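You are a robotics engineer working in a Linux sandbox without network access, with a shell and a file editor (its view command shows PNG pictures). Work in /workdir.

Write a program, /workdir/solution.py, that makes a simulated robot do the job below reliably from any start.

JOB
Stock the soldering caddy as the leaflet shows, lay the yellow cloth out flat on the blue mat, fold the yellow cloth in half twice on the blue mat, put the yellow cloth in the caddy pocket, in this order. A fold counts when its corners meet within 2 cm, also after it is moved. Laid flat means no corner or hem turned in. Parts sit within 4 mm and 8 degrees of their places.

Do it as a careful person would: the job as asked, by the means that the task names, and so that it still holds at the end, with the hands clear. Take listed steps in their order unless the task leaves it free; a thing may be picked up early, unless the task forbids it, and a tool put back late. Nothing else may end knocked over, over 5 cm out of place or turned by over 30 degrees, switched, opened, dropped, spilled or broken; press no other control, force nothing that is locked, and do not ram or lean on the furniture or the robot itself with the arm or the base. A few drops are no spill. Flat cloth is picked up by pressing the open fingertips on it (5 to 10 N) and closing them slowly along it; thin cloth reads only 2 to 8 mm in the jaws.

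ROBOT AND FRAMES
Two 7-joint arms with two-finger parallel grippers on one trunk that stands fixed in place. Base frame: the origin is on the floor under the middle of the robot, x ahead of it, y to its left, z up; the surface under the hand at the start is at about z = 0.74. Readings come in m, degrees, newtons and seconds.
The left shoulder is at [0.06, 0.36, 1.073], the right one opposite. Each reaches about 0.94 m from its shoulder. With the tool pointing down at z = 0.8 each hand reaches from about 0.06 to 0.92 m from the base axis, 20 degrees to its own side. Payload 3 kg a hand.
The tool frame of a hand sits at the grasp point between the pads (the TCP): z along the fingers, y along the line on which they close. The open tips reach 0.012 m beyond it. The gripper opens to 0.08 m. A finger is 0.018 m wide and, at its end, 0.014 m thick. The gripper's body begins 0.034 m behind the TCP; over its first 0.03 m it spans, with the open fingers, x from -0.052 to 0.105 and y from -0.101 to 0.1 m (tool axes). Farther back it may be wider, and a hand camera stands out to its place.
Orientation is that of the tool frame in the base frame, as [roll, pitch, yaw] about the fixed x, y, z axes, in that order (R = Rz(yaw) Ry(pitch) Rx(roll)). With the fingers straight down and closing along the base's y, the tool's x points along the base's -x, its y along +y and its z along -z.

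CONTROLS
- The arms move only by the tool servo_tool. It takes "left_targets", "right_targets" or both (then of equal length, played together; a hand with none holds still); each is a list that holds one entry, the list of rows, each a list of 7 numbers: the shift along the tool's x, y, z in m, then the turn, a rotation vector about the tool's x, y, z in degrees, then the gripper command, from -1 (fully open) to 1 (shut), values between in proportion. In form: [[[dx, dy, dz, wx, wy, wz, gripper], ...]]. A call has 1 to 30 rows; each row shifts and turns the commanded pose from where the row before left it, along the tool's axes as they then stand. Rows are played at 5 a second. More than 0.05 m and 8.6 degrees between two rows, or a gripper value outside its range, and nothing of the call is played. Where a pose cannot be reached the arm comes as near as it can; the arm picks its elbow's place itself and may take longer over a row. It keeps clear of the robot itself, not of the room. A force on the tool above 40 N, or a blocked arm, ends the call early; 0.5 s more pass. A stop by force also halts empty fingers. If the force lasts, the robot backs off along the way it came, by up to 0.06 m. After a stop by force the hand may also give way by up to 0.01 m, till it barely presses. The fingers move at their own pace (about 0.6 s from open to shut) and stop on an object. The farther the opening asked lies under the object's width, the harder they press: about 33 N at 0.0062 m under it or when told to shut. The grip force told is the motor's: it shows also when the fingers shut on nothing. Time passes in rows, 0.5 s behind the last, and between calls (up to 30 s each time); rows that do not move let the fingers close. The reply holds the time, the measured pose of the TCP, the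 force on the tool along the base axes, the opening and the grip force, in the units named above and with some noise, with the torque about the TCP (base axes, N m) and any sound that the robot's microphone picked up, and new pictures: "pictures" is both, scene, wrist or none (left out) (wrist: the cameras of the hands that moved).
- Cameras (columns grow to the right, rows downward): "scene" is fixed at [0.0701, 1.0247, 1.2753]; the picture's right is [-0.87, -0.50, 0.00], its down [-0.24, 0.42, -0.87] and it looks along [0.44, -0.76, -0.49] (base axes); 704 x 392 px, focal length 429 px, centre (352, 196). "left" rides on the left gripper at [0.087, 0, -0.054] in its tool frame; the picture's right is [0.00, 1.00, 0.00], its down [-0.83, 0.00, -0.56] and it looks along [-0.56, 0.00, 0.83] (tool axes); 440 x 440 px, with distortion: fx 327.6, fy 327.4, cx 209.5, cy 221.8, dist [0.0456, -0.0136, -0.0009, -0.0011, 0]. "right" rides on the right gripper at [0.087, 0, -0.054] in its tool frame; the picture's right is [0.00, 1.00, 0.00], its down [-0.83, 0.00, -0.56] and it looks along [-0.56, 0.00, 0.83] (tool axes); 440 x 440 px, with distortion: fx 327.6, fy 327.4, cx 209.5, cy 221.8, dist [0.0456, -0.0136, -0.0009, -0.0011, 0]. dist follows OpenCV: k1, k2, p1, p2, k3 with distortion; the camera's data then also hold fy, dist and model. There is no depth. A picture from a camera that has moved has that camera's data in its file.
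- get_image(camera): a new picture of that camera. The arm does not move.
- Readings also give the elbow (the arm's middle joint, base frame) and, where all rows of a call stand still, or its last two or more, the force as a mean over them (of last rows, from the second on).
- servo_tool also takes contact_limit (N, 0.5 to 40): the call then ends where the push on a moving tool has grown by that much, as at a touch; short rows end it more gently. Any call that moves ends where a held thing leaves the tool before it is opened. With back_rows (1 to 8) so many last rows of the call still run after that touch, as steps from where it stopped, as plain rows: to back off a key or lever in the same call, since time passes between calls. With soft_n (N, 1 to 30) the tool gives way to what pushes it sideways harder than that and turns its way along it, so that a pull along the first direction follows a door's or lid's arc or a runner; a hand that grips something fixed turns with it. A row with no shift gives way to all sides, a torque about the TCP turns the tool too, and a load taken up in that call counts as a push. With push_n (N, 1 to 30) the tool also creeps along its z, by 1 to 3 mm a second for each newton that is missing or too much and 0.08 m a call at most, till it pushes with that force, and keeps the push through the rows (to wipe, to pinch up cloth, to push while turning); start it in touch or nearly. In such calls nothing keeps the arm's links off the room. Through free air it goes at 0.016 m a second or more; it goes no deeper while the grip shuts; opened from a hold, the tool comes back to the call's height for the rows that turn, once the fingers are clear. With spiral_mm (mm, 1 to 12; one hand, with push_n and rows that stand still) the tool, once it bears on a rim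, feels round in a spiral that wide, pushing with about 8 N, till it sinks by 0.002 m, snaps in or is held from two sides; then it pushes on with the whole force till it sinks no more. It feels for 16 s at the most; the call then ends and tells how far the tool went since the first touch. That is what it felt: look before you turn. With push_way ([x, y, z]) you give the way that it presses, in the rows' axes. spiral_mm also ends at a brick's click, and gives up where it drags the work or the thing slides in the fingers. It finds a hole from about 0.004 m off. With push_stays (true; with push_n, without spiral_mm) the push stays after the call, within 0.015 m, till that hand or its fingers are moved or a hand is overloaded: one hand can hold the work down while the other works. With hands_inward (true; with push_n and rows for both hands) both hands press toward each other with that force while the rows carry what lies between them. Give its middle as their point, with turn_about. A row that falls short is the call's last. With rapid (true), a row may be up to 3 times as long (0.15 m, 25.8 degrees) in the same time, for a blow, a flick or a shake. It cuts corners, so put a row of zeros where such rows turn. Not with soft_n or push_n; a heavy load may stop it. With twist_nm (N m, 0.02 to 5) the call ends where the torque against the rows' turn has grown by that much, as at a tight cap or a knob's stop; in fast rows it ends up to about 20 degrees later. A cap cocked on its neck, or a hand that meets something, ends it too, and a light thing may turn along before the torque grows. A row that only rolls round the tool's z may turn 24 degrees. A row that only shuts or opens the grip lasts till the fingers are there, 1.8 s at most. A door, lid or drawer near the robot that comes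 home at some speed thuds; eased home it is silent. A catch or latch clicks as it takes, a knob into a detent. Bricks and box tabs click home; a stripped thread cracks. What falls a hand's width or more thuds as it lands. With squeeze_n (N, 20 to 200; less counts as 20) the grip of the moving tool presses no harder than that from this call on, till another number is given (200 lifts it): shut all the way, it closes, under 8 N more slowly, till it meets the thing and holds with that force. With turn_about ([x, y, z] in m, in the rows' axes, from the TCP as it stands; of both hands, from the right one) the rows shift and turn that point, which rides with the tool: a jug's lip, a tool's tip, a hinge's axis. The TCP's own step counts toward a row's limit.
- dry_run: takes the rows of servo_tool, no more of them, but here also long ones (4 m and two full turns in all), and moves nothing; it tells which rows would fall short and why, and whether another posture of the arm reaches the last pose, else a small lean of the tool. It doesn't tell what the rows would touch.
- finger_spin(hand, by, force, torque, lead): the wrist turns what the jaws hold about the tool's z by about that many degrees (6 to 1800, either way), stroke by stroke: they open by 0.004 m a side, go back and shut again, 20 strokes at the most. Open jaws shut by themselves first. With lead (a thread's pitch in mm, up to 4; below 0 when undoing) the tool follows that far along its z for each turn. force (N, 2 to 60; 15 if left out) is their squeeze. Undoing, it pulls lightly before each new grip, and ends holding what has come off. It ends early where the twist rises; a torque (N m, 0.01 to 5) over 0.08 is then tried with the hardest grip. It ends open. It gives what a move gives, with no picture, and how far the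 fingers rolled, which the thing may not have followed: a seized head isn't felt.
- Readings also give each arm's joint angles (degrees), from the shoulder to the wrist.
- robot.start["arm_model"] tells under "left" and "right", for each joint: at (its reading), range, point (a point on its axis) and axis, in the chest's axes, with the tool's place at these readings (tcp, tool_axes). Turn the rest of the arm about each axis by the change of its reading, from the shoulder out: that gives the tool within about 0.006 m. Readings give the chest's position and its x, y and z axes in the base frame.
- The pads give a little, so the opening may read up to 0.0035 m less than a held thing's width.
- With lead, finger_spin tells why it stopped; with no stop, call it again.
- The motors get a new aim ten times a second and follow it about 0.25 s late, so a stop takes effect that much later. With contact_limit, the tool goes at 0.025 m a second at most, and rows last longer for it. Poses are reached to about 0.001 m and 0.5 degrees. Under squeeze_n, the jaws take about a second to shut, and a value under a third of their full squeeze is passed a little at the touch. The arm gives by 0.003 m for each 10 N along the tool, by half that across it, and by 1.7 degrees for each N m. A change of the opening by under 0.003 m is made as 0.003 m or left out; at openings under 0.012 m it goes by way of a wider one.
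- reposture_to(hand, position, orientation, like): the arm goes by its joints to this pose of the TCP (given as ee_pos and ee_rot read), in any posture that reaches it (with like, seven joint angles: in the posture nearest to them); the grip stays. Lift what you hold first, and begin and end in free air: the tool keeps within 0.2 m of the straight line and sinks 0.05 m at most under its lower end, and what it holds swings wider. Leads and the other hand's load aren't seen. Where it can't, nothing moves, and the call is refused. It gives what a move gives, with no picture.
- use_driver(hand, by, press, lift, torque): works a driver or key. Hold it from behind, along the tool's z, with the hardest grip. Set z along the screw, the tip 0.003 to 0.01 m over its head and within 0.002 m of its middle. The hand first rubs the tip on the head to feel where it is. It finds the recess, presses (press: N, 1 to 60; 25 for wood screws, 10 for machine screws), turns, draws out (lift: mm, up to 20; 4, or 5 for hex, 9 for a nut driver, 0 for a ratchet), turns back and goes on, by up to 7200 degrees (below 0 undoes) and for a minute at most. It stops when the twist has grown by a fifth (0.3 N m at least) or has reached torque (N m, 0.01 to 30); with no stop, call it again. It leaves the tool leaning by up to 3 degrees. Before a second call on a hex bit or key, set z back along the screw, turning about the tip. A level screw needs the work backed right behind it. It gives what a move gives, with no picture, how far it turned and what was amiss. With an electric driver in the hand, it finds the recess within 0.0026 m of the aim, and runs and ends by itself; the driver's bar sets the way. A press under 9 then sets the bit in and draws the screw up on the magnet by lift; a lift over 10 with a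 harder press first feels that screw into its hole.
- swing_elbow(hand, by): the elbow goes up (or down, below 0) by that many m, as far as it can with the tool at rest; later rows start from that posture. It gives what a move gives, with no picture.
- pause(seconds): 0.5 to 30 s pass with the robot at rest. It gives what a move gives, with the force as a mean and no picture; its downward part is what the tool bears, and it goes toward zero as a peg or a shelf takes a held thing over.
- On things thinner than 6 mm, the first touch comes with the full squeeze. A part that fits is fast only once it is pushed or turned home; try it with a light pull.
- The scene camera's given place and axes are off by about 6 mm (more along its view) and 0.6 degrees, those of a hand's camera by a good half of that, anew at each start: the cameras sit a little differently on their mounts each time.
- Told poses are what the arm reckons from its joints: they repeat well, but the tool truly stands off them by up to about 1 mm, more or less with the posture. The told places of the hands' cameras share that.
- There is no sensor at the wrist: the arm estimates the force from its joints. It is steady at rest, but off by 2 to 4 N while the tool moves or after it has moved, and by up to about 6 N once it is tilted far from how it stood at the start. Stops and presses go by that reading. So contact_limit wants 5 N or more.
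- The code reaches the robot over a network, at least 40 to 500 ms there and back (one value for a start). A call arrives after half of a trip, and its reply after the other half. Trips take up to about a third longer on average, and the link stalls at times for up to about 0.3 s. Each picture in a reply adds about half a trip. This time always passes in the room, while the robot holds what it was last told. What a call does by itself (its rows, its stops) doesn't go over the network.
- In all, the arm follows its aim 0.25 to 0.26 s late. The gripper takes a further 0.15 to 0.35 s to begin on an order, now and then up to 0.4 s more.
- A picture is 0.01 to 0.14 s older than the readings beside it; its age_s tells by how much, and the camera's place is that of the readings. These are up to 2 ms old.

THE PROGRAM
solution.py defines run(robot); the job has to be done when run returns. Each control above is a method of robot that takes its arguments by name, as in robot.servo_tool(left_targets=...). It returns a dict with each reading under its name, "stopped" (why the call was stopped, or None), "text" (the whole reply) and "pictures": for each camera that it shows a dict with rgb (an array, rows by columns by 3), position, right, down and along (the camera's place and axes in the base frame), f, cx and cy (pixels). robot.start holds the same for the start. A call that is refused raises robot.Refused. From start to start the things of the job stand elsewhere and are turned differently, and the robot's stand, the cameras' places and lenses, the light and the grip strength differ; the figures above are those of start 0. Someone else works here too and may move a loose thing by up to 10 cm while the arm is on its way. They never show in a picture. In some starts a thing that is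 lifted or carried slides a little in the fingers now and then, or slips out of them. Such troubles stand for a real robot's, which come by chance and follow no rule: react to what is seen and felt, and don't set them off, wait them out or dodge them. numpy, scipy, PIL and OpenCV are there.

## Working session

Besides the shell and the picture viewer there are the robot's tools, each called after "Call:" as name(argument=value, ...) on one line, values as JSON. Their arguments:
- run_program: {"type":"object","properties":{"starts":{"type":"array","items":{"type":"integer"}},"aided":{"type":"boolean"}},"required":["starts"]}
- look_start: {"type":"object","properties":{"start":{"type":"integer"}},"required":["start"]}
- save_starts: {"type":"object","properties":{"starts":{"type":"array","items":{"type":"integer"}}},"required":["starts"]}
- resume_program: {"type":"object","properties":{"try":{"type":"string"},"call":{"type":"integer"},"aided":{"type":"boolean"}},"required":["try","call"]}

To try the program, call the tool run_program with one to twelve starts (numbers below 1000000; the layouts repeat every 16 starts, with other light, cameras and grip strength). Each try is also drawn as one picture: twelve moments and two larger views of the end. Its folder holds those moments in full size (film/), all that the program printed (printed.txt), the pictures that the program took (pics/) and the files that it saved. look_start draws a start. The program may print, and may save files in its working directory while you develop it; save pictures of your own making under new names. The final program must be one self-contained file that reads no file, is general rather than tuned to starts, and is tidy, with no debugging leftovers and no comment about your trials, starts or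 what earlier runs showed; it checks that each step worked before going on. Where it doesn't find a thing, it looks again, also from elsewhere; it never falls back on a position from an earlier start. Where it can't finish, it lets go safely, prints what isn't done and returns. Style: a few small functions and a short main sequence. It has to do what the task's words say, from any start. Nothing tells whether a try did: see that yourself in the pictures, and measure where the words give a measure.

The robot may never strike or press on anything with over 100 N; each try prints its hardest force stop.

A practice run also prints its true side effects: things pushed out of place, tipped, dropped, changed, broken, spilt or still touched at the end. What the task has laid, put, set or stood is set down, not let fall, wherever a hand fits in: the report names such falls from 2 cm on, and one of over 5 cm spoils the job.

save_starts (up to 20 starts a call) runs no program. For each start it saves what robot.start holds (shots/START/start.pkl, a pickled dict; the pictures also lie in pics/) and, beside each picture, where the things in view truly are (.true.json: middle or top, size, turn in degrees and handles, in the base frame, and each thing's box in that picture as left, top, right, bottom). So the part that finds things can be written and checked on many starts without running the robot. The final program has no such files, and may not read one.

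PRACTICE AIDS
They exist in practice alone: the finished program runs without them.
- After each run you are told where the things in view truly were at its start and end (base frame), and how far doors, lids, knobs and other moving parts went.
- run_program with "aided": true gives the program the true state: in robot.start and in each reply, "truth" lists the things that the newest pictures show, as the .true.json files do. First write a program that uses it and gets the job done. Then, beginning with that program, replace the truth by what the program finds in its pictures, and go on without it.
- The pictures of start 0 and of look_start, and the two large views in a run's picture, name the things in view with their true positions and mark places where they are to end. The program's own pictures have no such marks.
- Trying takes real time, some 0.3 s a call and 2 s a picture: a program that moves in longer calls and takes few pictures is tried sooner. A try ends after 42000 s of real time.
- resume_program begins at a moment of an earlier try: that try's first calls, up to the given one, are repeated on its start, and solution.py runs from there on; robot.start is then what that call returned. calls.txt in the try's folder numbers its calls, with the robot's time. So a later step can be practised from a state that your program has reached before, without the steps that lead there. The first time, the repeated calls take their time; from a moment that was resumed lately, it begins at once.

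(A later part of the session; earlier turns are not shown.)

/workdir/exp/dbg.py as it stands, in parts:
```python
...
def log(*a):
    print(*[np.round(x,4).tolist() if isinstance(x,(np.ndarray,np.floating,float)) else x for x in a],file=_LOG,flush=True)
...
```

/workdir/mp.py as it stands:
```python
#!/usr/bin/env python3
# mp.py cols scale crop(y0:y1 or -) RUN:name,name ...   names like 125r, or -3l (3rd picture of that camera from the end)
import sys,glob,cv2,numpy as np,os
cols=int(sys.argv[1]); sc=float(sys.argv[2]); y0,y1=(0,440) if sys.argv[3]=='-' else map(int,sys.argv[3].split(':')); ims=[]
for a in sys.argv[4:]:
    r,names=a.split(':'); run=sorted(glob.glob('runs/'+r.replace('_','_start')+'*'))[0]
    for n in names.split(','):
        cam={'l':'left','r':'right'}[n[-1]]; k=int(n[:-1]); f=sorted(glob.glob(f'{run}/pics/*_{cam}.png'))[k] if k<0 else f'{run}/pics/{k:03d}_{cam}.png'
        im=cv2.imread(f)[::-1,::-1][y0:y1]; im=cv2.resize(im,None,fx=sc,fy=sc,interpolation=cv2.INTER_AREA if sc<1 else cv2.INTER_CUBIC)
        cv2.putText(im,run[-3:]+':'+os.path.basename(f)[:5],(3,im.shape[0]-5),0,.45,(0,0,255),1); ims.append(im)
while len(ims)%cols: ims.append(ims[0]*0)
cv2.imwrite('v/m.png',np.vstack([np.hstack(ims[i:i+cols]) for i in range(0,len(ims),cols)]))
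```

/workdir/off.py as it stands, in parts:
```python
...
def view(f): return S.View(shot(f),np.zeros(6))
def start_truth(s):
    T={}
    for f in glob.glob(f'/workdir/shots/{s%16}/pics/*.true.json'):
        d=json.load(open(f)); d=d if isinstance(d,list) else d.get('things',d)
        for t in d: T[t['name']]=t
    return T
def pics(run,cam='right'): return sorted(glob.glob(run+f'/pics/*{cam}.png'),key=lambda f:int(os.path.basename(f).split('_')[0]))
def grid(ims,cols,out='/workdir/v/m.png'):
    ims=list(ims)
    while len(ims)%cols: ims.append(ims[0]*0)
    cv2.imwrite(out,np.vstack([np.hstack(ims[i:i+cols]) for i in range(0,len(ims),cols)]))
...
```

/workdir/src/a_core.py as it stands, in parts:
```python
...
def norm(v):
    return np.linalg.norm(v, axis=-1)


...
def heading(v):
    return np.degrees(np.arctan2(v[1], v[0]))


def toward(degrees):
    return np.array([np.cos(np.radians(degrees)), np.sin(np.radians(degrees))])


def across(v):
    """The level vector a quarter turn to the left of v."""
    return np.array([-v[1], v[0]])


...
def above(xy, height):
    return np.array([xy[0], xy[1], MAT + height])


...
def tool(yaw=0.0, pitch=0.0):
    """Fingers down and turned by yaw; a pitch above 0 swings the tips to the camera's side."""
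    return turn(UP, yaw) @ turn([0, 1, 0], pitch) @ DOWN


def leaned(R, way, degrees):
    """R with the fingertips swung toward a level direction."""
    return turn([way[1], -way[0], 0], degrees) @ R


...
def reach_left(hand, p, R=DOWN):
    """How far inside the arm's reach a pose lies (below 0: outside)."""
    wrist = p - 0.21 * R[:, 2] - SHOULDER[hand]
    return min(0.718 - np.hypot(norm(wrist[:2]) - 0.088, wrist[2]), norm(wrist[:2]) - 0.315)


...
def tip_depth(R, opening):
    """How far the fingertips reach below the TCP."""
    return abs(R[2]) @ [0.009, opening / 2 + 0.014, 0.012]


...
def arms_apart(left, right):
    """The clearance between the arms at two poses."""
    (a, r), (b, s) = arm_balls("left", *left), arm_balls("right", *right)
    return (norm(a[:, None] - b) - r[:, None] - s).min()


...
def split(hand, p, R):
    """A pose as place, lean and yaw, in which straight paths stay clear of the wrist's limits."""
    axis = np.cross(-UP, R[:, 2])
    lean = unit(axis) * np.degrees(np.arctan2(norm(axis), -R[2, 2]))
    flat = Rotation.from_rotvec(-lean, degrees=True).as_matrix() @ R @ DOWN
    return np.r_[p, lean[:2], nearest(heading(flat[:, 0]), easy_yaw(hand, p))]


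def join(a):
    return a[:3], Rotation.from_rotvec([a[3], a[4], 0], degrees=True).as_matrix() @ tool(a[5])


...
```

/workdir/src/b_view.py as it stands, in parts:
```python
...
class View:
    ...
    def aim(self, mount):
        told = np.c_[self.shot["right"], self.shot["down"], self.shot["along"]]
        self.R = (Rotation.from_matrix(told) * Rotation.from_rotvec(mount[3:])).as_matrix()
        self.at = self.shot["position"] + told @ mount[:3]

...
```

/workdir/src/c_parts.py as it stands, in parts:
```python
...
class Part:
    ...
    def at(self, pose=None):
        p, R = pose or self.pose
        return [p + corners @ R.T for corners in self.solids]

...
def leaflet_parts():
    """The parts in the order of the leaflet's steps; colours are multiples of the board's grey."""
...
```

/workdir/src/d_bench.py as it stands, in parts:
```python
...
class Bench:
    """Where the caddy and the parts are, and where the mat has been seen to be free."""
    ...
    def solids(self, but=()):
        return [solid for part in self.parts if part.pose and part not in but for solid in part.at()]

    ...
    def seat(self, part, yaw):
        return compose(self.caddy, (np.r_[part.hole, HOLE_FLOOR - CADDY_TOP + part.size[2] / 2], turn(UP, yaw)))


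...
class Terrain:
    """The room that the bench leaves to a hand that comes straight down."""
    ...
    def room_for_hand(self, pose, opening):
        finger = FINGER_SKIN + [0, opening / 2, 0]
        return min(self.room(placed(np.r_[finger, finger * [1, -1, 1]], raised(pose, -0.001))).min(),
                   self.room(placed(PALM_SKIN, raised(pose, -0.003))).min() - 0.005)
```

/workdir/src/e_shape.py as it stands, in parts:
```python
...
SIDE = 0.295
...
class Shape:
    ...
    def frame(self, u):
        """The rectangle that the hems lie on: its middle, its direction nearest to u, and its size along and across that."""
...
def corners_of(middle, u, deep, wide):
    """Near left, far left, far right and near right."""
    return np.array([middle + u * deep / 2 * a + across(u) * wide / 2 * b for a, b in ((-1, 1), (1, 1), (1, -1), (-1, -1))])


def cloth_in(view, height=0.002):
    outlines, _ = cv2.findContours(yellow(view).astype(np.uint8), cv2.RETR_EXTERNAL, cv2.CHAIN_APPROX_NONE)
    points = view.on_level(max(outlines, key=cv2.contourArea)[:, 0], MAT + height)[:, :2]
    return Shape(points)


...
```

Call:
resume_program(try="033_start525", call=142, aided=true)

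```text
start 525: the program ran to its end; ended at 438 s after 18 calls; force stops 0; side effects: none; picture: runs/036_start525/film.png
truly, at the start (base frame, m): cleaner bottle middle [0.745, 0.403, 0.76], turned 88.0 degrees; flux bottle middle [0.685, 0.239, 0.78], turned 94.0 degrees; solder paste jar middle [0.537, 0.326, 0.772], turned -156.0 degrees; solder tube middle [0.42, 0.435, 0.779], turned 99.0 degrees; tip tinner pot middle [0.505, 0.386, 0.767], turned -90.0 degrees; solder mask bottle middle [0.614, 0.414, 0.786], turned 162.0 degrees; swab box middle [0.432, 0.38, 0.788], turned -47.0 degrees; braid box middle [0.441, 0.32, 0.776], turned -90.0 degrees; yellow cloth middle [0.567, -0.191, 0.759], its own corners [[0.673, -0.179, 0.741], [0.602, -0.247, 0.741], [0.518, -0.182, 0.741], [0.623, -0.124, 0.755]], 27% lying open; blue mat top [0.745, 0.095, 0.74], turned 90.0 degrees; caddy pocket top [0.535, 0.041, 0.754], turned -90.0 degrees; soldering caddy middle [0.535, 0.104, 0.761], turned -90.0 degrees; caddy board middle [0.535, 0.17, 0.75], turned -90.0 degrees; caddy leaflet middle [0.871, 0.167, 0.873], turned -91.0 degrees
truly, at the end (base frame, m): cleaner bottle middle [0.745, 0.403, 0.76], turned 88.0 degrees; flux bottle middle [0.685, 0.239, 0.78], turned 94.0 degrees; solder paste jar middle [0.537, 0.326, 0.772], turned -156.0 degrees; tip tinner pot middle [0.505, 0.386, 0.767], turned -90.0 degrees; solder mask bottle middle [0.614, 0.414, 0.786], turned 162.0 degrees; swab box middle [0.432, 0.38, 0.788], turned -47.0 degrees; braid box middle [0.441, 0.32, 0.776], turned -90.0 degrees; yellow cloth middle [0.552, -0.223, 0.747], its own corners [[0.463, -0.254, 0.749], [0.465, -0.26, 0.75], [0.455, -0.247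, 0.741], [0.459, -0.237, 0.741]], 25% lying open; blue mat top [0.745, 0.095, 0.74], turned 90.0 degrees; caddy pocket top [0.535, 0.041, 0.754], turned -90.0 degrees; soldering caddy middle [0.535, 0.104, 0.761], turned -90.0 degrees; caddy board middle [0.535, 0.17, 0.75], turned -90.0 degrees; caddy leaflet middle [0.871, 0.167, 0.873], turned -91.0 degrees
truly, parts that move: brown carton left wall turns from 90 (shut) to 0 (open) degrees: 2 at the start, 2 to 2 on the way, 2 at the end; brown carton left top flap turns from 90 (shut) to 0 (open) degrees: 0 at the start, 0 to 0 on the way, 0 at the end
```

```bash
cd /workdir; cut -c1-220 runs/036_start525/log.txt; ./mp.py 4 .85 0:260 036_525:-10l,-9l,-8l,-7l,-6l,-5l,-4l,-2l,-6r,-5r,-3r,-1r
```

```text
resumed 525 525 /workdir/runs/036_start525 381.1
START gaps [4, 5, 292, 293, 293, 293] xy [[377, -366], [380, -367], [524, -113], [524, -112]] z [9, 5, 7, 11] top 28 open 0.48
[0.5084, -0.2709] [0.5273, 0.8497] [0.2879, 0.1456]
true middle [0.5066, -0.2738]
room 0.0383
tip [0.4438, -0.2356, 0.7536] [0.4433, -0.2345]
pressed t 394.1 real 52 | l [0.4445, -0.2356, 0.755] F [-1.9, 3.4, 7.2] w 0.0526 | r [0.5426, -0.2953, 0.7594] F [1.2, -0.5, 0.7] w 0.0532
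dragged t 396.9 real 78 | l [0.4548, -0.2434, 0.755] F [-4.7, 3.2, 6.7] w 0.0526 | r [0.5421, -0.2945, 0.757] F [2.2, -1.3, 6.4] w 0.0532
dragged gaps [5, 6, 288, 290, 290, 292] xy [[378, -364], [380, -367], [524, -113], [521, -114]] z [10, 5, 6, 10] top 15 open 0.48
tipped t 399.7 real 101 | l [0.4519, -0.2412, 0.7565] F [-1.7, -0.1, 5.6] w 0.0524 | r [0.5417, -0.2946, 0.7571] F [3.0, -0.3, 5.4] w 0.0532
closing gaps [2, 5, 275, 275, 278, 279] xy [[379, -358], [380, -359], [518, -117], [516, -120]] z [5, 3, 5, 8] top 19 open 0.46
closing gaps [5, 5, 262, 264, 264, 266] xy [[382, -355], [381, -352], [511, -122], [511, -125]] z [7, 3, 5, 9] top 24 open 0.43
ridge t 417.7 real 300 | l [0.4517, -0.2402, 0.7565] F [-2.5, -1.3, 4.1] w 0.0039 | r [0.5411, -0.2936, 0.7574] F [1.0, 0.3, 4.8] w 0.0045
ridge gaps [4, 5, 259, 261, 262, 264] xy [[384, -354], [383, -350], [511, -123], [511, -125]] z [6, 3, 6, 9] top 45 open 0.4
hanging gaps [3, 16, 27, 27, 41, 41] xy [[427, -324], [430, -324], [428, -297], [435, -284]] z [2, 1, 1, 8] top 147 open 0.1
down gaps [5, 11, 15, 19, 21, 25] xy [[462, -256], [465, -260], [455, -247], [459, -237]] z [10, 10, 1, 1] top 48 open 0.22
TWICE gaps [6, 11, 13, 19, 19, 25] xy [[463, -254], [465, -260], [455, -247], [459, -237]] z [9, 10, 1, 1] top 26 open 0.25
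END t 437.1 real 489 | l [0.5399, 0.1272, 0.9663] F [0.8, -0.2, 0.3] w 0.0801 | r [0.5911, -0.1974, 0.9517] F [-0.7, 1.8, 0.6] w 0.0795
```

View /workdir/v/m.png

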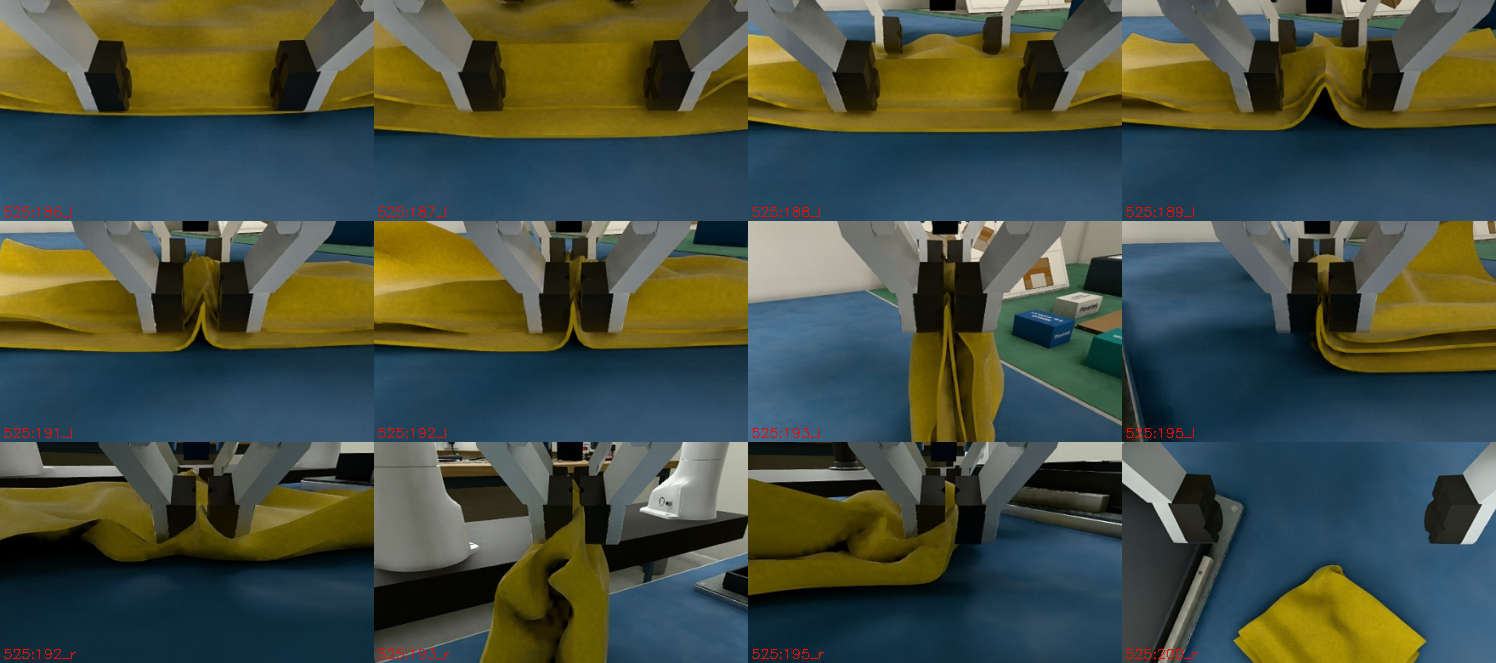

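```bash
cd /workdir
sed -n '/^def sweep/,/^def lay_flat/p' src/f_cloth_024.py | cut -c1-170; sed -n '/^def leaflet_parts/,/^$/p' src/c_parts.py | cut -c1-200
```

```text
def sweep(rig, bench, shape, tried):
    """Lifts the cloth by a tip with one hand and draws it out, so that a corner of it trails."""
    grips = []
    for i, hand, side in itertools.product(shape.tips or [0], HANDS, (1, -1)):
        out = shape.line(i - 15, i + 15)[1]
        grip = Pinch(hand, shape[i] - out * 0.004, out, across(out) * side)
        worth = shape.corner(i)[1] + 8 * norm(shape[i] - shape.middle) - sum(norm(shape[i] - p) < 0.06 for p in tried)
        worth += 0.2 * (hand == "right") - abs(nearest(grip.yaw - easy_yaw(hand, above(shape[i], 0)), 0)) / 1000
        grips.append((worth + 30 * min(grip.margin(bench), 0) + 15 * min(grip.stretch(), 0), grip))
    grip = max(grips, key=lambda pair: pair[0])[1]
    hand, row = grip.hand, min(0.29, 0.58 - bench.corner[0])
    end, way = (bench.corner + [row, -0.37], toward(-87)) if hand == "right" else (bench.corner + [row - 0.14, -0.07], toward(125))
    log("  sweep", hand, grip.point)  #DEV
    if hand == "left":
        rig.go({"right": [(above(bench.corner + [0.12, -0.56], 0.36), tool(0))]})
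    if not pinch_up(rig, [grip]):
        drop(rig, [grip])
        return tried + [grip.point]
    R = tool(nearest(grip.yaw + heading(way) - heading(grip.normal), easy_yaw(hand, above(end, 0)), 180))
    back = max(s for s in np.arange(0.1, 0.34, 0.02) if s < 0.11 or reach_left(hand, above(end - way * s, 0.36)) > -0.1)
    rig.go({hand: [(above(grip.end, 0.06), None), in_reach(hand, above(shape.middle, 0.3), grip.R), in_reach(hand, above(end - way * back, 0.38), R)]})
    rig.move({hand: [in_reach(hand, above(end - way * back * s, z), R) for s, z in ((0.85, 0.31), (0.55, 0.19), (0.1, 0.045), (0, 0.03))]})
    let_go(rig, [hand], way, False)
    return [end + way * BITE / 2]


def spread_choices(shape):
    """Pairs of places on the outline to lift the cloth by, each with its worth; the first is a corner."""
    looks = {i: shape.corner(i)[1] for i in shape.tips}
    for i, s in itertools.product(shape.tips, (-1, 1)):
        first = shape.line(i + 2 * s, i + 14 * s)
        for k in range(60, 200):
            j = i + k * s
            length, other = norm(shape[j] - shape[i]), looks.get(j % len(shape.ring))
            if other is not None and -0.06 < length - SIDE < 0.02:
                worth = looks[i] + other + (0.2 + looks[i] * other) * np.exp(-((length - SIDE + 0.005) / 0.02) ** 2)
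                yield worth - 8 * shape.waviness(i, j), first, shape.line(j - 14 * s, j - 2 * s)
            elif k % 4 == 0 and 0.14 < length < 0.28 and shape.waviness(j - 14, j + 14) < 0.008:
                worth = 1.5 * looks[i] - 2 * abs(length - 0.22) - 10 * shape.waviness(j - 14, j + 14)
                yield worth - 5 * shape.waviness(i, j), first, shape.line(j - 9, j + 9)


def plan_spread(shape, bench, tried):
    """The best two grips that the hands can take, and the hand that has the corner."""
    plans = []
    for (worth, *places), hands in itertools.product(spread_choices(shape), (HANDS, HANDS[::-1])):
        apart = places[0][0] - places[1][0]
        grips = sorted((Pinch(h, *place, apart * s) for h, place, s in zip(hands, places, (-1, 1))), key=lambda g: g.hand)
        line = nearest(heading(grips[0].end - grips[1].end), 80)
        if -5 < line < 175:
            worth -= abs(line - 90) / 400 + sum(0.25 * (norm(g.point - p) < 0.05) for g in grips for p in tried)
            plans.append((worth + 6 * sum(min(g.stretch(), 0) for g in grips), grips, hands[0]))
    for worth, grips, lead in sorted(plans, key=lambda plan: -plan[0]):
        if worth > -0.3 and min(g.margin(bench) for g in grips) > 0 and elbow_room(grips) > 0.055:
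            log("  plan", worth, lead, np.array([g.point for g in grips]), elbow_room(grips))  #DEV
            return grips, lead


def spread(rig, shape, place, tried, grips, lead):
    """Lifts the cloth with both hands till it hangs free, and lays it down from far to near."""
    if not pinch_up(rig, grips):
        drop(rig, grips)
        return tried + [g.point for g in grips] * 2
    carry, (middle, way) = Carry(rig, grips), place
    line, length = heading(-way) + 90, SIDE - BITE
    carry.lift(shape.middle, middle - way * 0.1, length + 0.04, line)
    carry.tighten(middle - way * 0.1, length + 0.04, line)
    rest = max(SIDE / 2 - INSET - carry.half - 0.015, 0)
    end = middle + way * (SIDE / 2 - BITE) + toward(line) * (rest if lead == "left" else -rest)
    length += min(rest, 0.025)
    carry.lay(end - way * length, way, length, length - 0.045, line)
    carry.move([(end, 0.007, line)], 0.1)
    let_go(rig, HANDS, way, carry.is_flipped(way, line))
    return [rig.pose(hand)[0][:2] for hand in HANDS]


def lay_flat(rig, bench):
def leaflet_parts():
    """The parts in the order of the leaflet's steps; colours are multiples of the board's grey."""
    return [
        Part("swab box", (78, -31), [(1.64, 1.09, 1.2), (0.61, 0.31, 0.4)], size=(42, 24, 76)),
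        Part("cleaner bottle", (78, 31), [(2.44, 2.26, 2.1), (1.39, 1.31, 1.0)], [(0, 20), (74.5, 20), (79, 11), (92, 11)]),
        Part("flux bottle", (26, -31), [(1.25, 0.66, 0.07), (1.27, 0.86, 0.46)], [(0, 14), (54, 14), (58, 8), (66, 8), (66, 4), (81, 1)]),
        Part("solder tube", (26, 31), [(0.1, 0.42, 0.95), (0.41, 0.65, 1.22)], [(0, 10), (78, 10)], lid=8),
        Part("braid box", (-22, -31), [(0.25, 0.18, 0.23), (0.05, 0.02, 0.03)], size=(48, 18, 52)),
        Part("mask bottle", (-22, 31), [(0.49, 0.17, 0.74), (0.88, 0.58, 1.09)], [(0, 12), (48, 12), (52, 7), (60, 7), (60, 3.5), (72, 1)]),
        Part("tinner pot", (-74, 31), [(1.1, 0.2, 0.1), (1.73, 0.71, 0.66)], [(0, 22.5), (35, 22.5)], lid=8),
        Part("paste jar", (-74, -31), [(0.15, 0.84, 0.34), (0.58, 0.9, 0.6)], [(0, 17), (44, 17)], lid=10),
    ]
```

```bash
cd /workdir && cat t_flaw.py seq.py off.py | cut -c1-220; sed -n '60,400p' src/d_stock.py | grep -v '^$' | tail -75
```

```text
from off import *
SETUP=eval(open('exp/res.py').readline()[6:]); S.log=lambda *a: print(a[1],(a[2]*1000).round(),a[3]*1000,round(a[4]*1000),end=' ')
for run in sorted(glob.glob('runs/028_*')):
    s=int(run.split('start')[1]); b=np.array(start_truth(s)['caddy board']['centre'][:2])-[.185,.25]
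    for f in pics(run)[1:]:
        v=view(f)
        if v.at[2]>1.15 and v.R[2,2]<-.85 and abs(v.at[1]-b[1]+.2)<.04:
            v.aim(np.array(SETUP[s][2])); sh=S.cloth_in(v)
            if sh.area>.92*.295**2: print(s,os.path.basename(f)[:3],end=' '); print('->',round(sh.flaw()*1000))
#!/usr/bin/env python3
# rectified overhead pictures (camera higher than 1.15) of each start of a run, one row per start
from off import *
rows=[];Z=int(sys.argv[2]) if len(sys.argv)>2 else 200
for run in sorted(glob.glob('runs/'+sys.argv[1]+'*'),key=lambda r:(int(r.split('start')[1])//16,int(r.split('start')[1]))):
    s=int(run.split('start')[1]); b=np.array(start_truth(s)['caddy board']['centre'][:2])-[.185,.25]; ims=[]
    gx,gy=np.meshgrid(np.linspace(.44,-.03,Z),np.linspace(.03,-.44,Z),indexing='ij'); P=np.stack([gx+b[0],gy+b[1],gx*0+.742],-1)
    for f in pics(run)[1:]:
        v=view(f)
        if v.at[2]>1.15 and v.R[2,2]<-.85 and v.at[2]>1.18 and abs(v.at[1]-b[1]+.2)<.04:
            m=v.pixels(P).astype(np.float32); im=cv2.remap(cv2.GaussianBlur(v.rgb[:,:,::-1],(0,0),.6),m[...,0],m[...,1],cv2.INTER_LINEAR)
            cv2.putText(im,f'{s}:'+os.path.basename(f)[:3],(3,12),0,.4,(0,0,255),1); ims.append(im)
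    rows.append(ims[int(sys.argv[4]) if len(sys.argv)>4 else 0:])
n=min(max(map(len,rows)),int(sys.argv[3]) if len(sys.argv)>3 else 9)
cv2.imwrite('v/m.png',np.vstack([np.hstack((r+[np.zeros((Z,Z,3),np.uint8)]*n)[:n]) for r in rows]))
# offline helpers: load solution.py as a module, load saved pictures as shots
import json,glob,os,cv2,numpy as np,importlib.util,sys
os.makedirs('/tmp/off',exist_ok=True); _c=os.getcwd(); os.chdir('/tmp/off')
spec=importlib.util.spec_from_file_location('S','/workdir/solution.py'); S=importlib.util.module_from_spec(spec); spec.loader.exec_module(S); os.chdir(_c)
def shot(f):
    j=json.load(open(f[:-3]+'json')); d={k:(np.array(v) if isinstance(v,list) else v) for k,v in j.items()}
    d['rgb']=np.ascontiguousarray(cv2.imread(f)[:,:,::-1]); return d
def view(f): return S.View(shot(f),np.zeros(6))
def start_truth(s):
    T={}
    for f in glob.glob(f'/workdir/shots/{s%16}/pics/*.true.json'):
        d=json.load(open(f)); d=d if isinstance(d,list) else d.get('things',d)
        for t in d: T[t['name']]=t
    return T
def pics(run,cam='right'): return sorted(glob.glob(run+f'/pics/*{cam}.png'),key=lambda f:int(os.path.basename(f).split('_')[0]))
def grid(ims,cols,out='/workdir/v/m.png'):
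    ims=list(ims)
    while len(ims)%cols: ims.append(ims[0]*0)
    cv2.imwrite(out,np.vstack([np.hstack(ims[i:i+cols]) for i in range(0,len(ims),cols)]))
def wview(f,opening=.08,mount=np.zeros(6)):
    s=shot(f); C=np.c_[s['right'],s['down'],s['along']]; T=np.array([[0,1,0],[-.829,0,-.559],[-.559,0,.829]]).T
    R=S.Rotation.from_matrix(C@T.T).as_matrix(); p=s['position']-R@S.LENS
    v=S.View(s,mount,p+S.fingers(opening)@R.T); v.tool=(p,R); return v
def draw(v,solids,im=None,k=2,col=(0,255,255)):
    if im is None: im=cv2.resize(v.shot['rgb'][:,:,::-1],None,fx=k,fy=k,interpolation=cv2.INTER_CUBIC)
    for c in solids: cv2.polylines(im,[cv2.convexHull(np.int32(((v.pixels(c)+.5)*k-.5)*16))],True,col,1,cv2.LINE_AA,shift=4)
    return im
    return in_hand(rig, bench, part, grip)
def insert(rig, bench, part, grip, width, goal):
    """Puts the held part into its hole, and failing that back on the mat; tells whether it is seated."""
    for attempt in range(3):
        view, grip = hover(rig, bench, part, grip, goal)
        if not holds(rig, width):
            return False
        seen = fit_caddy([view], bench.parts, bench.caddy, rig.mount["left"], np.r_[0.001, 0.001, np.zeros(10)], (4, 2, 2))[0]
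        log("  hole", ((seen[0] - bench.caddy[0]) * 1000).round(1))  #DEV
        end = compose((goal[0] + seen[0] - bench.caddy[0] - 0.002 * UP, goal[1]), grip)
        short = feel_down(rig, end, CADDY_TOP - HOLE_FLOOR + 0.008, 0)
        say(rig, "  down %.4f" % short, ["left"])  #DEV
        if 0.005 < short < 0.035:
            rig.play({"left": [(*rig.pose("left"), 0)] * 5}, push_n=8, spiral_mm=4, push_way=(-end[1][2]).tolist())
            short = rig.pose("left")[0][2] - end[0][2]
            say(rig, "  spiral %.4f" % short, ["left"])  #DEV
        if short < 0.015 and holds(rig, width):
            release(rig, width + TIGHT)
            part.pose, part.seated = goal, True
            return True
    spot = free_spots(bench, Terrain(bench, bench.solids([part])))[0]
    set_down(rig, bench, part, grip, width, (above(spot, part.size[2] / 2), goal[1]))
    return False
def set_down(rig, bench, part, grip, width, goal):
    """Sets the held part down on the mat; tells whether that went as planned."""
    end = compose(goal, hover(rig, bench, part, grip, goal)[1])
    if not holds(rig, width):
        return False
    short = feel_down(rig, raised(end, -0.003), 0.028, 0)
    say(rig, "  down %.4f" % short, ["left"])  #DEV
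    release(rig, width + SLACK)
    part.pose = goal
    return short < 0.009
def viewpoint(bench, part):
    """A pose from which the left camera has a close look at a part."""
    poses = [in_reach("left", above(part.pose[0][:2] - toward(-30) * back, CRUISE), tool(-30)) for back in (0.03, 0.07, 0.11, 0.2)]
    return next(filter(bench.under_shelf, poses), poses[-1])
def shift(rig, bench, part, seat):
    """Takes a part one step on toward its hole, or out of the way; tells whether all went as planned, None if there is no way."""
    if part.tilt() > 6 and part.views:
        come_above(rig, viewpoint(bench, part), 0.08)
        if not look_again(rig, bench, part):
            return False
    plan = plan_shift(rig, bench, part, seat)
    if not plan:
        return None
    (grip, width, opening, goal), before = plan, part.pose
    if not (come_above(rig, compose(before, grip), 0.08) and look_again(rig, bench, part)):
        return False
    if norm(part.pose[0] - before[0]) > 0.004 or angle_between(part.pose[1], before[1]) > 8:
        return True
    put = insert if norm(goal[0] - bench.seat(part, 0)[0]) < 0.001 else set_down
    return bool(take(rig, part, grip, width, opening) and put(rig, bench, part, grip, width, goal))
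def advance(rig, bench, aside):
    """Takes the next part of the leaflet a step on, after moving aside what is in its way or would be boxed in."""
    loose = [part for part in bench.parts if not part.seated]
    if not (loose and loose[0].pose):
        return False
    others = [part for part in loose[1:] if part.pose and part not in aside]
    early = [part for part in others if part.tilt() > 45 and boxed_in(bench, part)]
    for part in early + loose[:1] + sorted(others, key=lambda other: norm(other.pose[0] - loose[0].pose[0])):
        say(rig, "== %s" % part.name, [])  #DEV
        done = shift(rig, bench, part, part is loose[0])
        if done is not None:
            aside += [part] * (not part.views)
            return done
def stock(rig, bench):
    """Seats the parts in the leaflet's order, looking them all over whenever something is amiss and at the end."""
    sides, aside = itertools.cycle(SIDES), []
    for step in range(32):
        if not advance(rig, bench, aside):
            survey(bench, [bench.note(view) for view in look_around(rig, bench.caddy, next(sides))])
            if all(part.seated for part in bench.parts):
                return
    raise Unfinished("not in the caddy: " + ", ".join(part.name for part in bench.parts if not part.seated))
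```

```bash
cd /workdir && cat > t_pocket.py <<'E'
from off import *
import itertools,warnings; warnings.simplefilter('ignore')
from S_names import *
E
cat > t_pocket.py <<'E'
from off import *
import itertools,warnings; warnings.simplefilter('ignore')
globals().update({k:v for k,v in vars(S).items() if k[0]!='_' and k not in('view','log')})
LAY=[(.40,-.08),(.35,.02),(.35,.07),(.30,-.08),(.25,-.03),(.35,-.13),(.30,-.13),(.25,-.08)]
v0=view('runs/033_start525/pics/178_right.png')
for x0,ye in LAY:
    b=Bench((np.array([x0+.185,ye+.285,.772]),np.eye(3)),leaflet_parts(),[v0]); b.free=(b.grid[...,0]<x0+.37)|(b.grid[...,1]<ye-.16)
    for p in b.parts: p.pose=b.seat(p,90)
    T=Terrain(b,b.solids()); res=[]
    for line,sg,ll,lr,dy in itertools.product((80,90,100),(1,-1),(-8,0,8,16,22),(22,28),(-.012,0)):
        way=-across(toward(line))*sg; c=b.pocket+[0,dy]; foot=c+way*.047; P={}
        for h,s,l in (('left',1,ll),('right',-1,lr)):
            inward=-toward(line)*s; R=leaned(tool(heading(inward)),inward,l); P[h]=(above(foot+toward(line)*s*.062,.014+.012+tip_depth(R,.002)),R)
        room=min(min(T.room_for_hand((p+np.r_[way*k,0],R),o) for k,o in ((0,.004),(.008,.03))) for p,R in P.values())
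        reach=min(reach_left(h,*P[h]) for h in P); ap=arms_apart(P['left'],P['right'])
        res.append((min(room,reach+.01,(ap-.035)),line,sg,ll,lr,dy,room,reach,ap))
    res.sort(reverse=True); print((x0,ye),[np.round(r,3).tolist()[1:] for r in res[:2]], 'lean>=16:',[np.round(r,3).tolist()[1:] for r in res if r[3]>=16][:1])
E
python3 t_pocket.py
```

```text
(0.4, -0.08) [[90.0, -1.0, 0.0, 28.0, -0.012, 0.015, 0.215, 0.055], [90.0, -1.0, 0.0, 22.0, -0.012, 0.015, 0.224, 0.048]] lean>=16: [[100.0, -1.0, 16.0, 28.0, 0.0, 0.002, 0.188, 0.075]]
(0.35, 0.02) [[90.0, -1.0, 0.0, 28.0, -0.012, 0.015, 0.145, 0.055], [90.0, -1.0, 0.0, 22.0, -0.012, 0.015, 0.145, 0.048]] lean>=16: [[100.0, -1.0, 16.0, 28.0, 0.0, 0.002, 0.107, 0.075]]
(0.35, 0.07) [[90.0, -1.0, 0.0, 28.0, -0.012, 0.015, 0.129, 0.055], [90.0, -1.0, 0.0, 22.0, -0.012, 0.015, 0.129, 0.048]] lean>=16: [[100.0, -1.0, 16.0, 28.0, 0.0, 0.002, 0.097, 0.075]]
(0.3, -0.08) [[90.0, -1.0, 0.0, 28.0, -0.012, 0.015, 0.127, 0.055], [90.0, -1.0, 0.0, 22.0, -0.012, 0.015, 0.137, 0.048]] lean>=16: [[100.0, -1.0, 16.0, 28.0, 0.0, 0.002, 0.1, 0.075]]
(0.25, -0.03) [[90.0, -1.0, 0.0, 28.0, -0.012, 0.015, 0.079, 0.055], [90.0, -1.0, 0.0, 22.0, -0.012, 0.015, 0.079, 0.048]] lean>=16: [[100.0, -1.0, 16.0, 28.0, 0.0, 0.002, 0.032, 0.075]]
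(0.35, -0.13) [[90.0, -1.0, 0.0, 28.0, -0.012, 0.015, 0.149, 0.055], [90.0, -1.0, 0.0, 22.0, -0.012, 0.015, 0.157, 0.048]] lean>=16: [[100.0, -1.0, 16.0, 28.0, 0.0, 0.002, 0.168, 0.075]]
(0.3, -0.13) [[90.0, -1.0, 0.0, 28.0, -0.012, 0.015, 0.103, 0.055], [90.0, -1.0, 0.0, 22.0, -0.012, 0.015, 0.112, 0.048]] lean>=16: [[100.0, -1.0, 16.0, 28.0, 0.0, 0.002, 0.127, 0.075]]
(0.25, -0.08) [[90.0, -1.0, 0.0, 28.0, -0.012, 0.015, 0.085, 0.055], [90.0, -1.0, 0.0, 22.0, -0.012, 0.015, 0.096, 0.048]] lean>=16: [[100.0, -1.0, 16.0, 28.0, 0.0, 0.002, 0.057, 0.075]]
```

```bash
cd /workdir
cat > t_corner.py <<'E'
from off import *
import re,warnings; warnings.simplefilter('ignore')
globals().update({k:v for k,v in vars(S).items() if k[0]!='_' and k not in('view','log')}); S.log=lambda *a:0
def local(sh,u,lo,hi):
    m,u,size=sh.frame(u); A=np.c_[u,across(u)]; q=(sh.ring-m)@A; out=[]
    for c in (corners_of(m,u,*size)-m)@A:
        d=(c-q)*np.sign(c); e=[]
        for k in (0,1):
            near=(d[:,1-k]>lo)&(d[:,1-k]<hi)&(d[:,k]<.03); e.append(np.percentile(d[near,k],PCT) if near.any() else .03)
        out.append(m+A@(c-np.sign(c)*e))
    return np.array(out)
data=[]
for run in sorted(glob.glob('runs/033_*')):
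    s=int(run.split('start')[1]); L=[l for l in open(run+'/log.txt') if l.startswith(('state','close'))]; b=np.array(start_truth(s)['caddy board']['centre'][:2])-[.185,.25]
    mount=np.array(eval([l for l in open(run+'/log.txt') if l.startswith('SETUP')][0].split(' ',2)[2])[2])
    F=[f for f in pics(run)[1:] if (v:=view(f)).R[2,2]<-.85 and v.at[2]>1.10 and v.at[1]<b[1]-.05 and (abs(v.at[2]-1.21)<.008 or abs(v.at[2]-1.11)<.008)]
    F=F[-len(L):] if len(F)>len(L) else F
    for f,l in zip(F,L):
        if l.startswith('close'):
            v=view(f); v.aim(mount); c=np.array(eval(l[6:l.index(' open')])); data.append((s,f[-13:-10],cloth_in(v,.003),c))
for PCT,lo,hi in ((50,.012,.05),(30,.015,.07),(50,0,0)):
  E=[]
  for s,n,sh,c in data:
    if sh.area<.4*SIDE**2: continue
    flat=sh.area>.8*SIDE**2; u0=toward(15 if flat else 55); m,u,size=sh.frame(u0); Q=local(sh,u0,lo,hi) if hi else corners_of(m,u,*size); A=np.c_[u,across(u)]; c=c[:,:2]
    if flat:
        T=np.array([c[np.argmin(norm(c-q))] for q in Q]); e=[((Q[i]+Q[j]-T[i]-T[j])/2@A)[k] for i,j,k in ((0,1,0),(2,3,0),(0,3,1),(1,2,1))]
    else: e=[((Q[0]+Q[1])/2-c.mean(0))@u,0,0,0]
    E.append(e)
    if PCT==30: print(s,n,'flat' if flat else 'strip',(size*1000).round(),np.round(np.array(e)*1000))
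  print(PCT,lo,hi,'rms',np.sqrt((np.array(E)**2).sum()/(np.array(E)!=0).sum()).round(4))
E
python3 t_corner.py
```

```text
50 0.012 0.05 rms 0.0039
515 123 flat [293. 291.] [  2.   6.   0. -11.]
515 145 flat [287. 292.] [12.  5. -1.  7.]
515 161 strip [295. 148.] [6. 0. 0. 0.]
515 171 strip [295. 147.] [6. 0. 0. 0.]
515 181 strip [294. 148.] [4. 0. 0. 0.]
515 190 strip [294. 147.] [5. 0. 0. 0.]
520 142 flat [290. 285.] [ 1.  6.  1. -3.]
520 166 flat [293. 291.] [ 2. -2. -5. -1.]
520 181 strip [299. 151.] [-2.  0.  0.  0.]
520 192 strip [299. 148.] [-3.  0.  0.  0.]
520 204 strip [299. 148.] [-2.  0.  0.  0.]
525 140 flat [290. 280.] [ 2. -6.  5.  2.]
525 162 flat [289. 282.] [2. 5. 2. 3.]
525 178 strip [288. 146.] [0. 0. 0. 0.]
525 187 strip [287. 145.] [-0.  0.  0.  0.]
525 196 strip [288. 144.] [-0.  0.  0.  0.]
525 206 strip [287. 145.] [-1.  0.  0.  0.]
551 107 flat [291. 291.] [ 0. -1.  1. -1.]
551 123 strip [297. 150.] [2. 0. 0. 0.]
551 134 strip [298. 146.] [1. 0. 0. 0.]
551 143 strip [297. 147.] [1. 0. 0. 0.]
551 153 strip [296. 148.] [1. 0. 0. 0.]
562 106 flat [283. 288.] [-4.  0. -1. -0.]
562 122 strip [292. 156.] [-1.  0.  0.  0.]
562 132 strip [293. 147.] [-1.  0.  0.  0.]
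562 142 strip [293. 146.] [-2.  0.  0.  0.]
566 193 flat [290. 282.] [  0.  -1.   2. -10.]
575 187 flat [292. 290.] [ 3. -3. -5.  0.]
575 201 strip [293. 148.] [1. 0. 0. 0.]
575 211 strip [294. 148.] [1. 0. 0. 0.]
30 0.015 0.07 rms 0.0039
50 0 0 rms 0.0043
```

```bash
cd /workdir && cat t_ear.py | cut -c1-200; for s in 448 450 454 465 468 474 483 488 491 505 509 511; do echo -n "$s: "; grep -E '^(state|close)' runs/028_start$s/log.txt | python3 -c "
import sys,numpy as np
for l in sys.stdin:
    c=np.array(eval(l[6:l.index(' open')])); o=float(l.split(' open ')[1].split()[0])
    if o>.85: d=np.sort([np.linalg.norm(c[i,:2]-c[j,:2]) for i in range(4) for j in range(i)]); print('%.2f'%o,''.join('%d,'%z for z in (c[:,2]-.74)*1000),'%d-%d'%(d[0]*1000,d[4]*1000),end=' | ')
print()"; done
```

```text
# near strips of nearly flat cloths with true corners
from off import *
import re,ast
ims=[]
for run in sorted(glob.glob('runs/'+sys.argv[1]+'*')):
    s=int(run.split('start')[1]); b=np.array(start_truth(s)['caddy board']['centre'][:2])-[.185,.25]
    L=open(run+'/log.txt').read().split('\n'); st=[(l,L[i+1]+L[i+2]) for i,l in enumerate(L) if l.startswith('state')]
    fs=[f for f in pics(run)[1:] if (v:=view(f)).at[2]>1.15 and v.R[2,2]<-.85 and abs(v.at[1]-b[1]+.2)<.04]
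    if len(fs)!=len(st): continue
    for (l,nx),f in zip(st,fs):
        c=np.array(ast.literal_eval(l[6:l.index(']]')+2])); o=float(l.split('open ')[1].split()[0])
        if o<.9: continue
        n=c[np.argsort(c[:,0])[:2]]; n=n[np.argsort(-n[:,1])]; m=n[:,:2].mean(0); l2=S.unit((n[0]-n[1])[:2]); u=-S.across(l2); v=view(f)
        a,bb=np.meshgrid(np.linspace(.08,-.03,145),np.linspace(.18,-.18,470),indexing='ij'); P=np.concatenate([m+a[...,None]*u+bb[...,None]*l2,a[...,None]*0+.743],-1)
        q=v.pixels(P).astype(np.float32); im=cv2.remap(v.shot['rgb'][:,:,::-1],q[...,0],q[...,1],cv2.INTER_CUBIC)
        for p in n:
            w=v.on_level(v.pixels(p),.743)[0][:2]-m; cv2.circle(im,(int((.18-w@l2)/.36*470),int((.08-w@u)/.11*145)),2,(0,0,255),-1)
        cv2.putText(im,f'{s}:{os.path.basename(f)[:3]} {o} w{S.norm(n[0]-n[1]):.3f} z{((n[:,2]-.74)*1000).round()} {"FLAT" if "FLAT" in nx else ""}',(70,12),0,.42,(0,0,0),1); ims.append(im)
grid(ims[:27],3)
448: 0.96 21,1,17,1, 259-369 | 0.97 1,20,1,12, 268-377 | 0.97 15,1,10,1, 269-379 | 
450: 0.93 1,1,11,1, 262-389 | 0.96 7,10,4,12, 274-395 | 
454: 0.98 1,1,1,1, 282-404 | 0.95 1,1,1,1, 267-391 | 
465: 0.92 1,1,1,9, 250-387 | 0.87 1,1,1,7, 239-368 | 0.87 12,20,7,15, 254-370 | 0.93 1,1,0,1, 261-378 | 0.88 12,18,4,12, 246-371 | 0.98 1,1,8,13, 279-398 | 0.97 15,17,1,1, 262-393 | 
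468: 
474: 
483: 0.91 2,1,1,7, 262-386 | 0.98 11,5,20,1, 276-400 | 
488: 
491: 0.98 5,21,18,1, 271-390 | 0.98 1,1,1,14, 272-388 | 
505: 
509: 0.91 2,20,19,18, 236-367 | 0.93 6,1,1,1, 250-378 | 0.96 11,21,6,22, 270-364 | 0.97 1,1,6,1, 260-377 | 0.98 8,21,5,21, 272-365 | 
511: 
```

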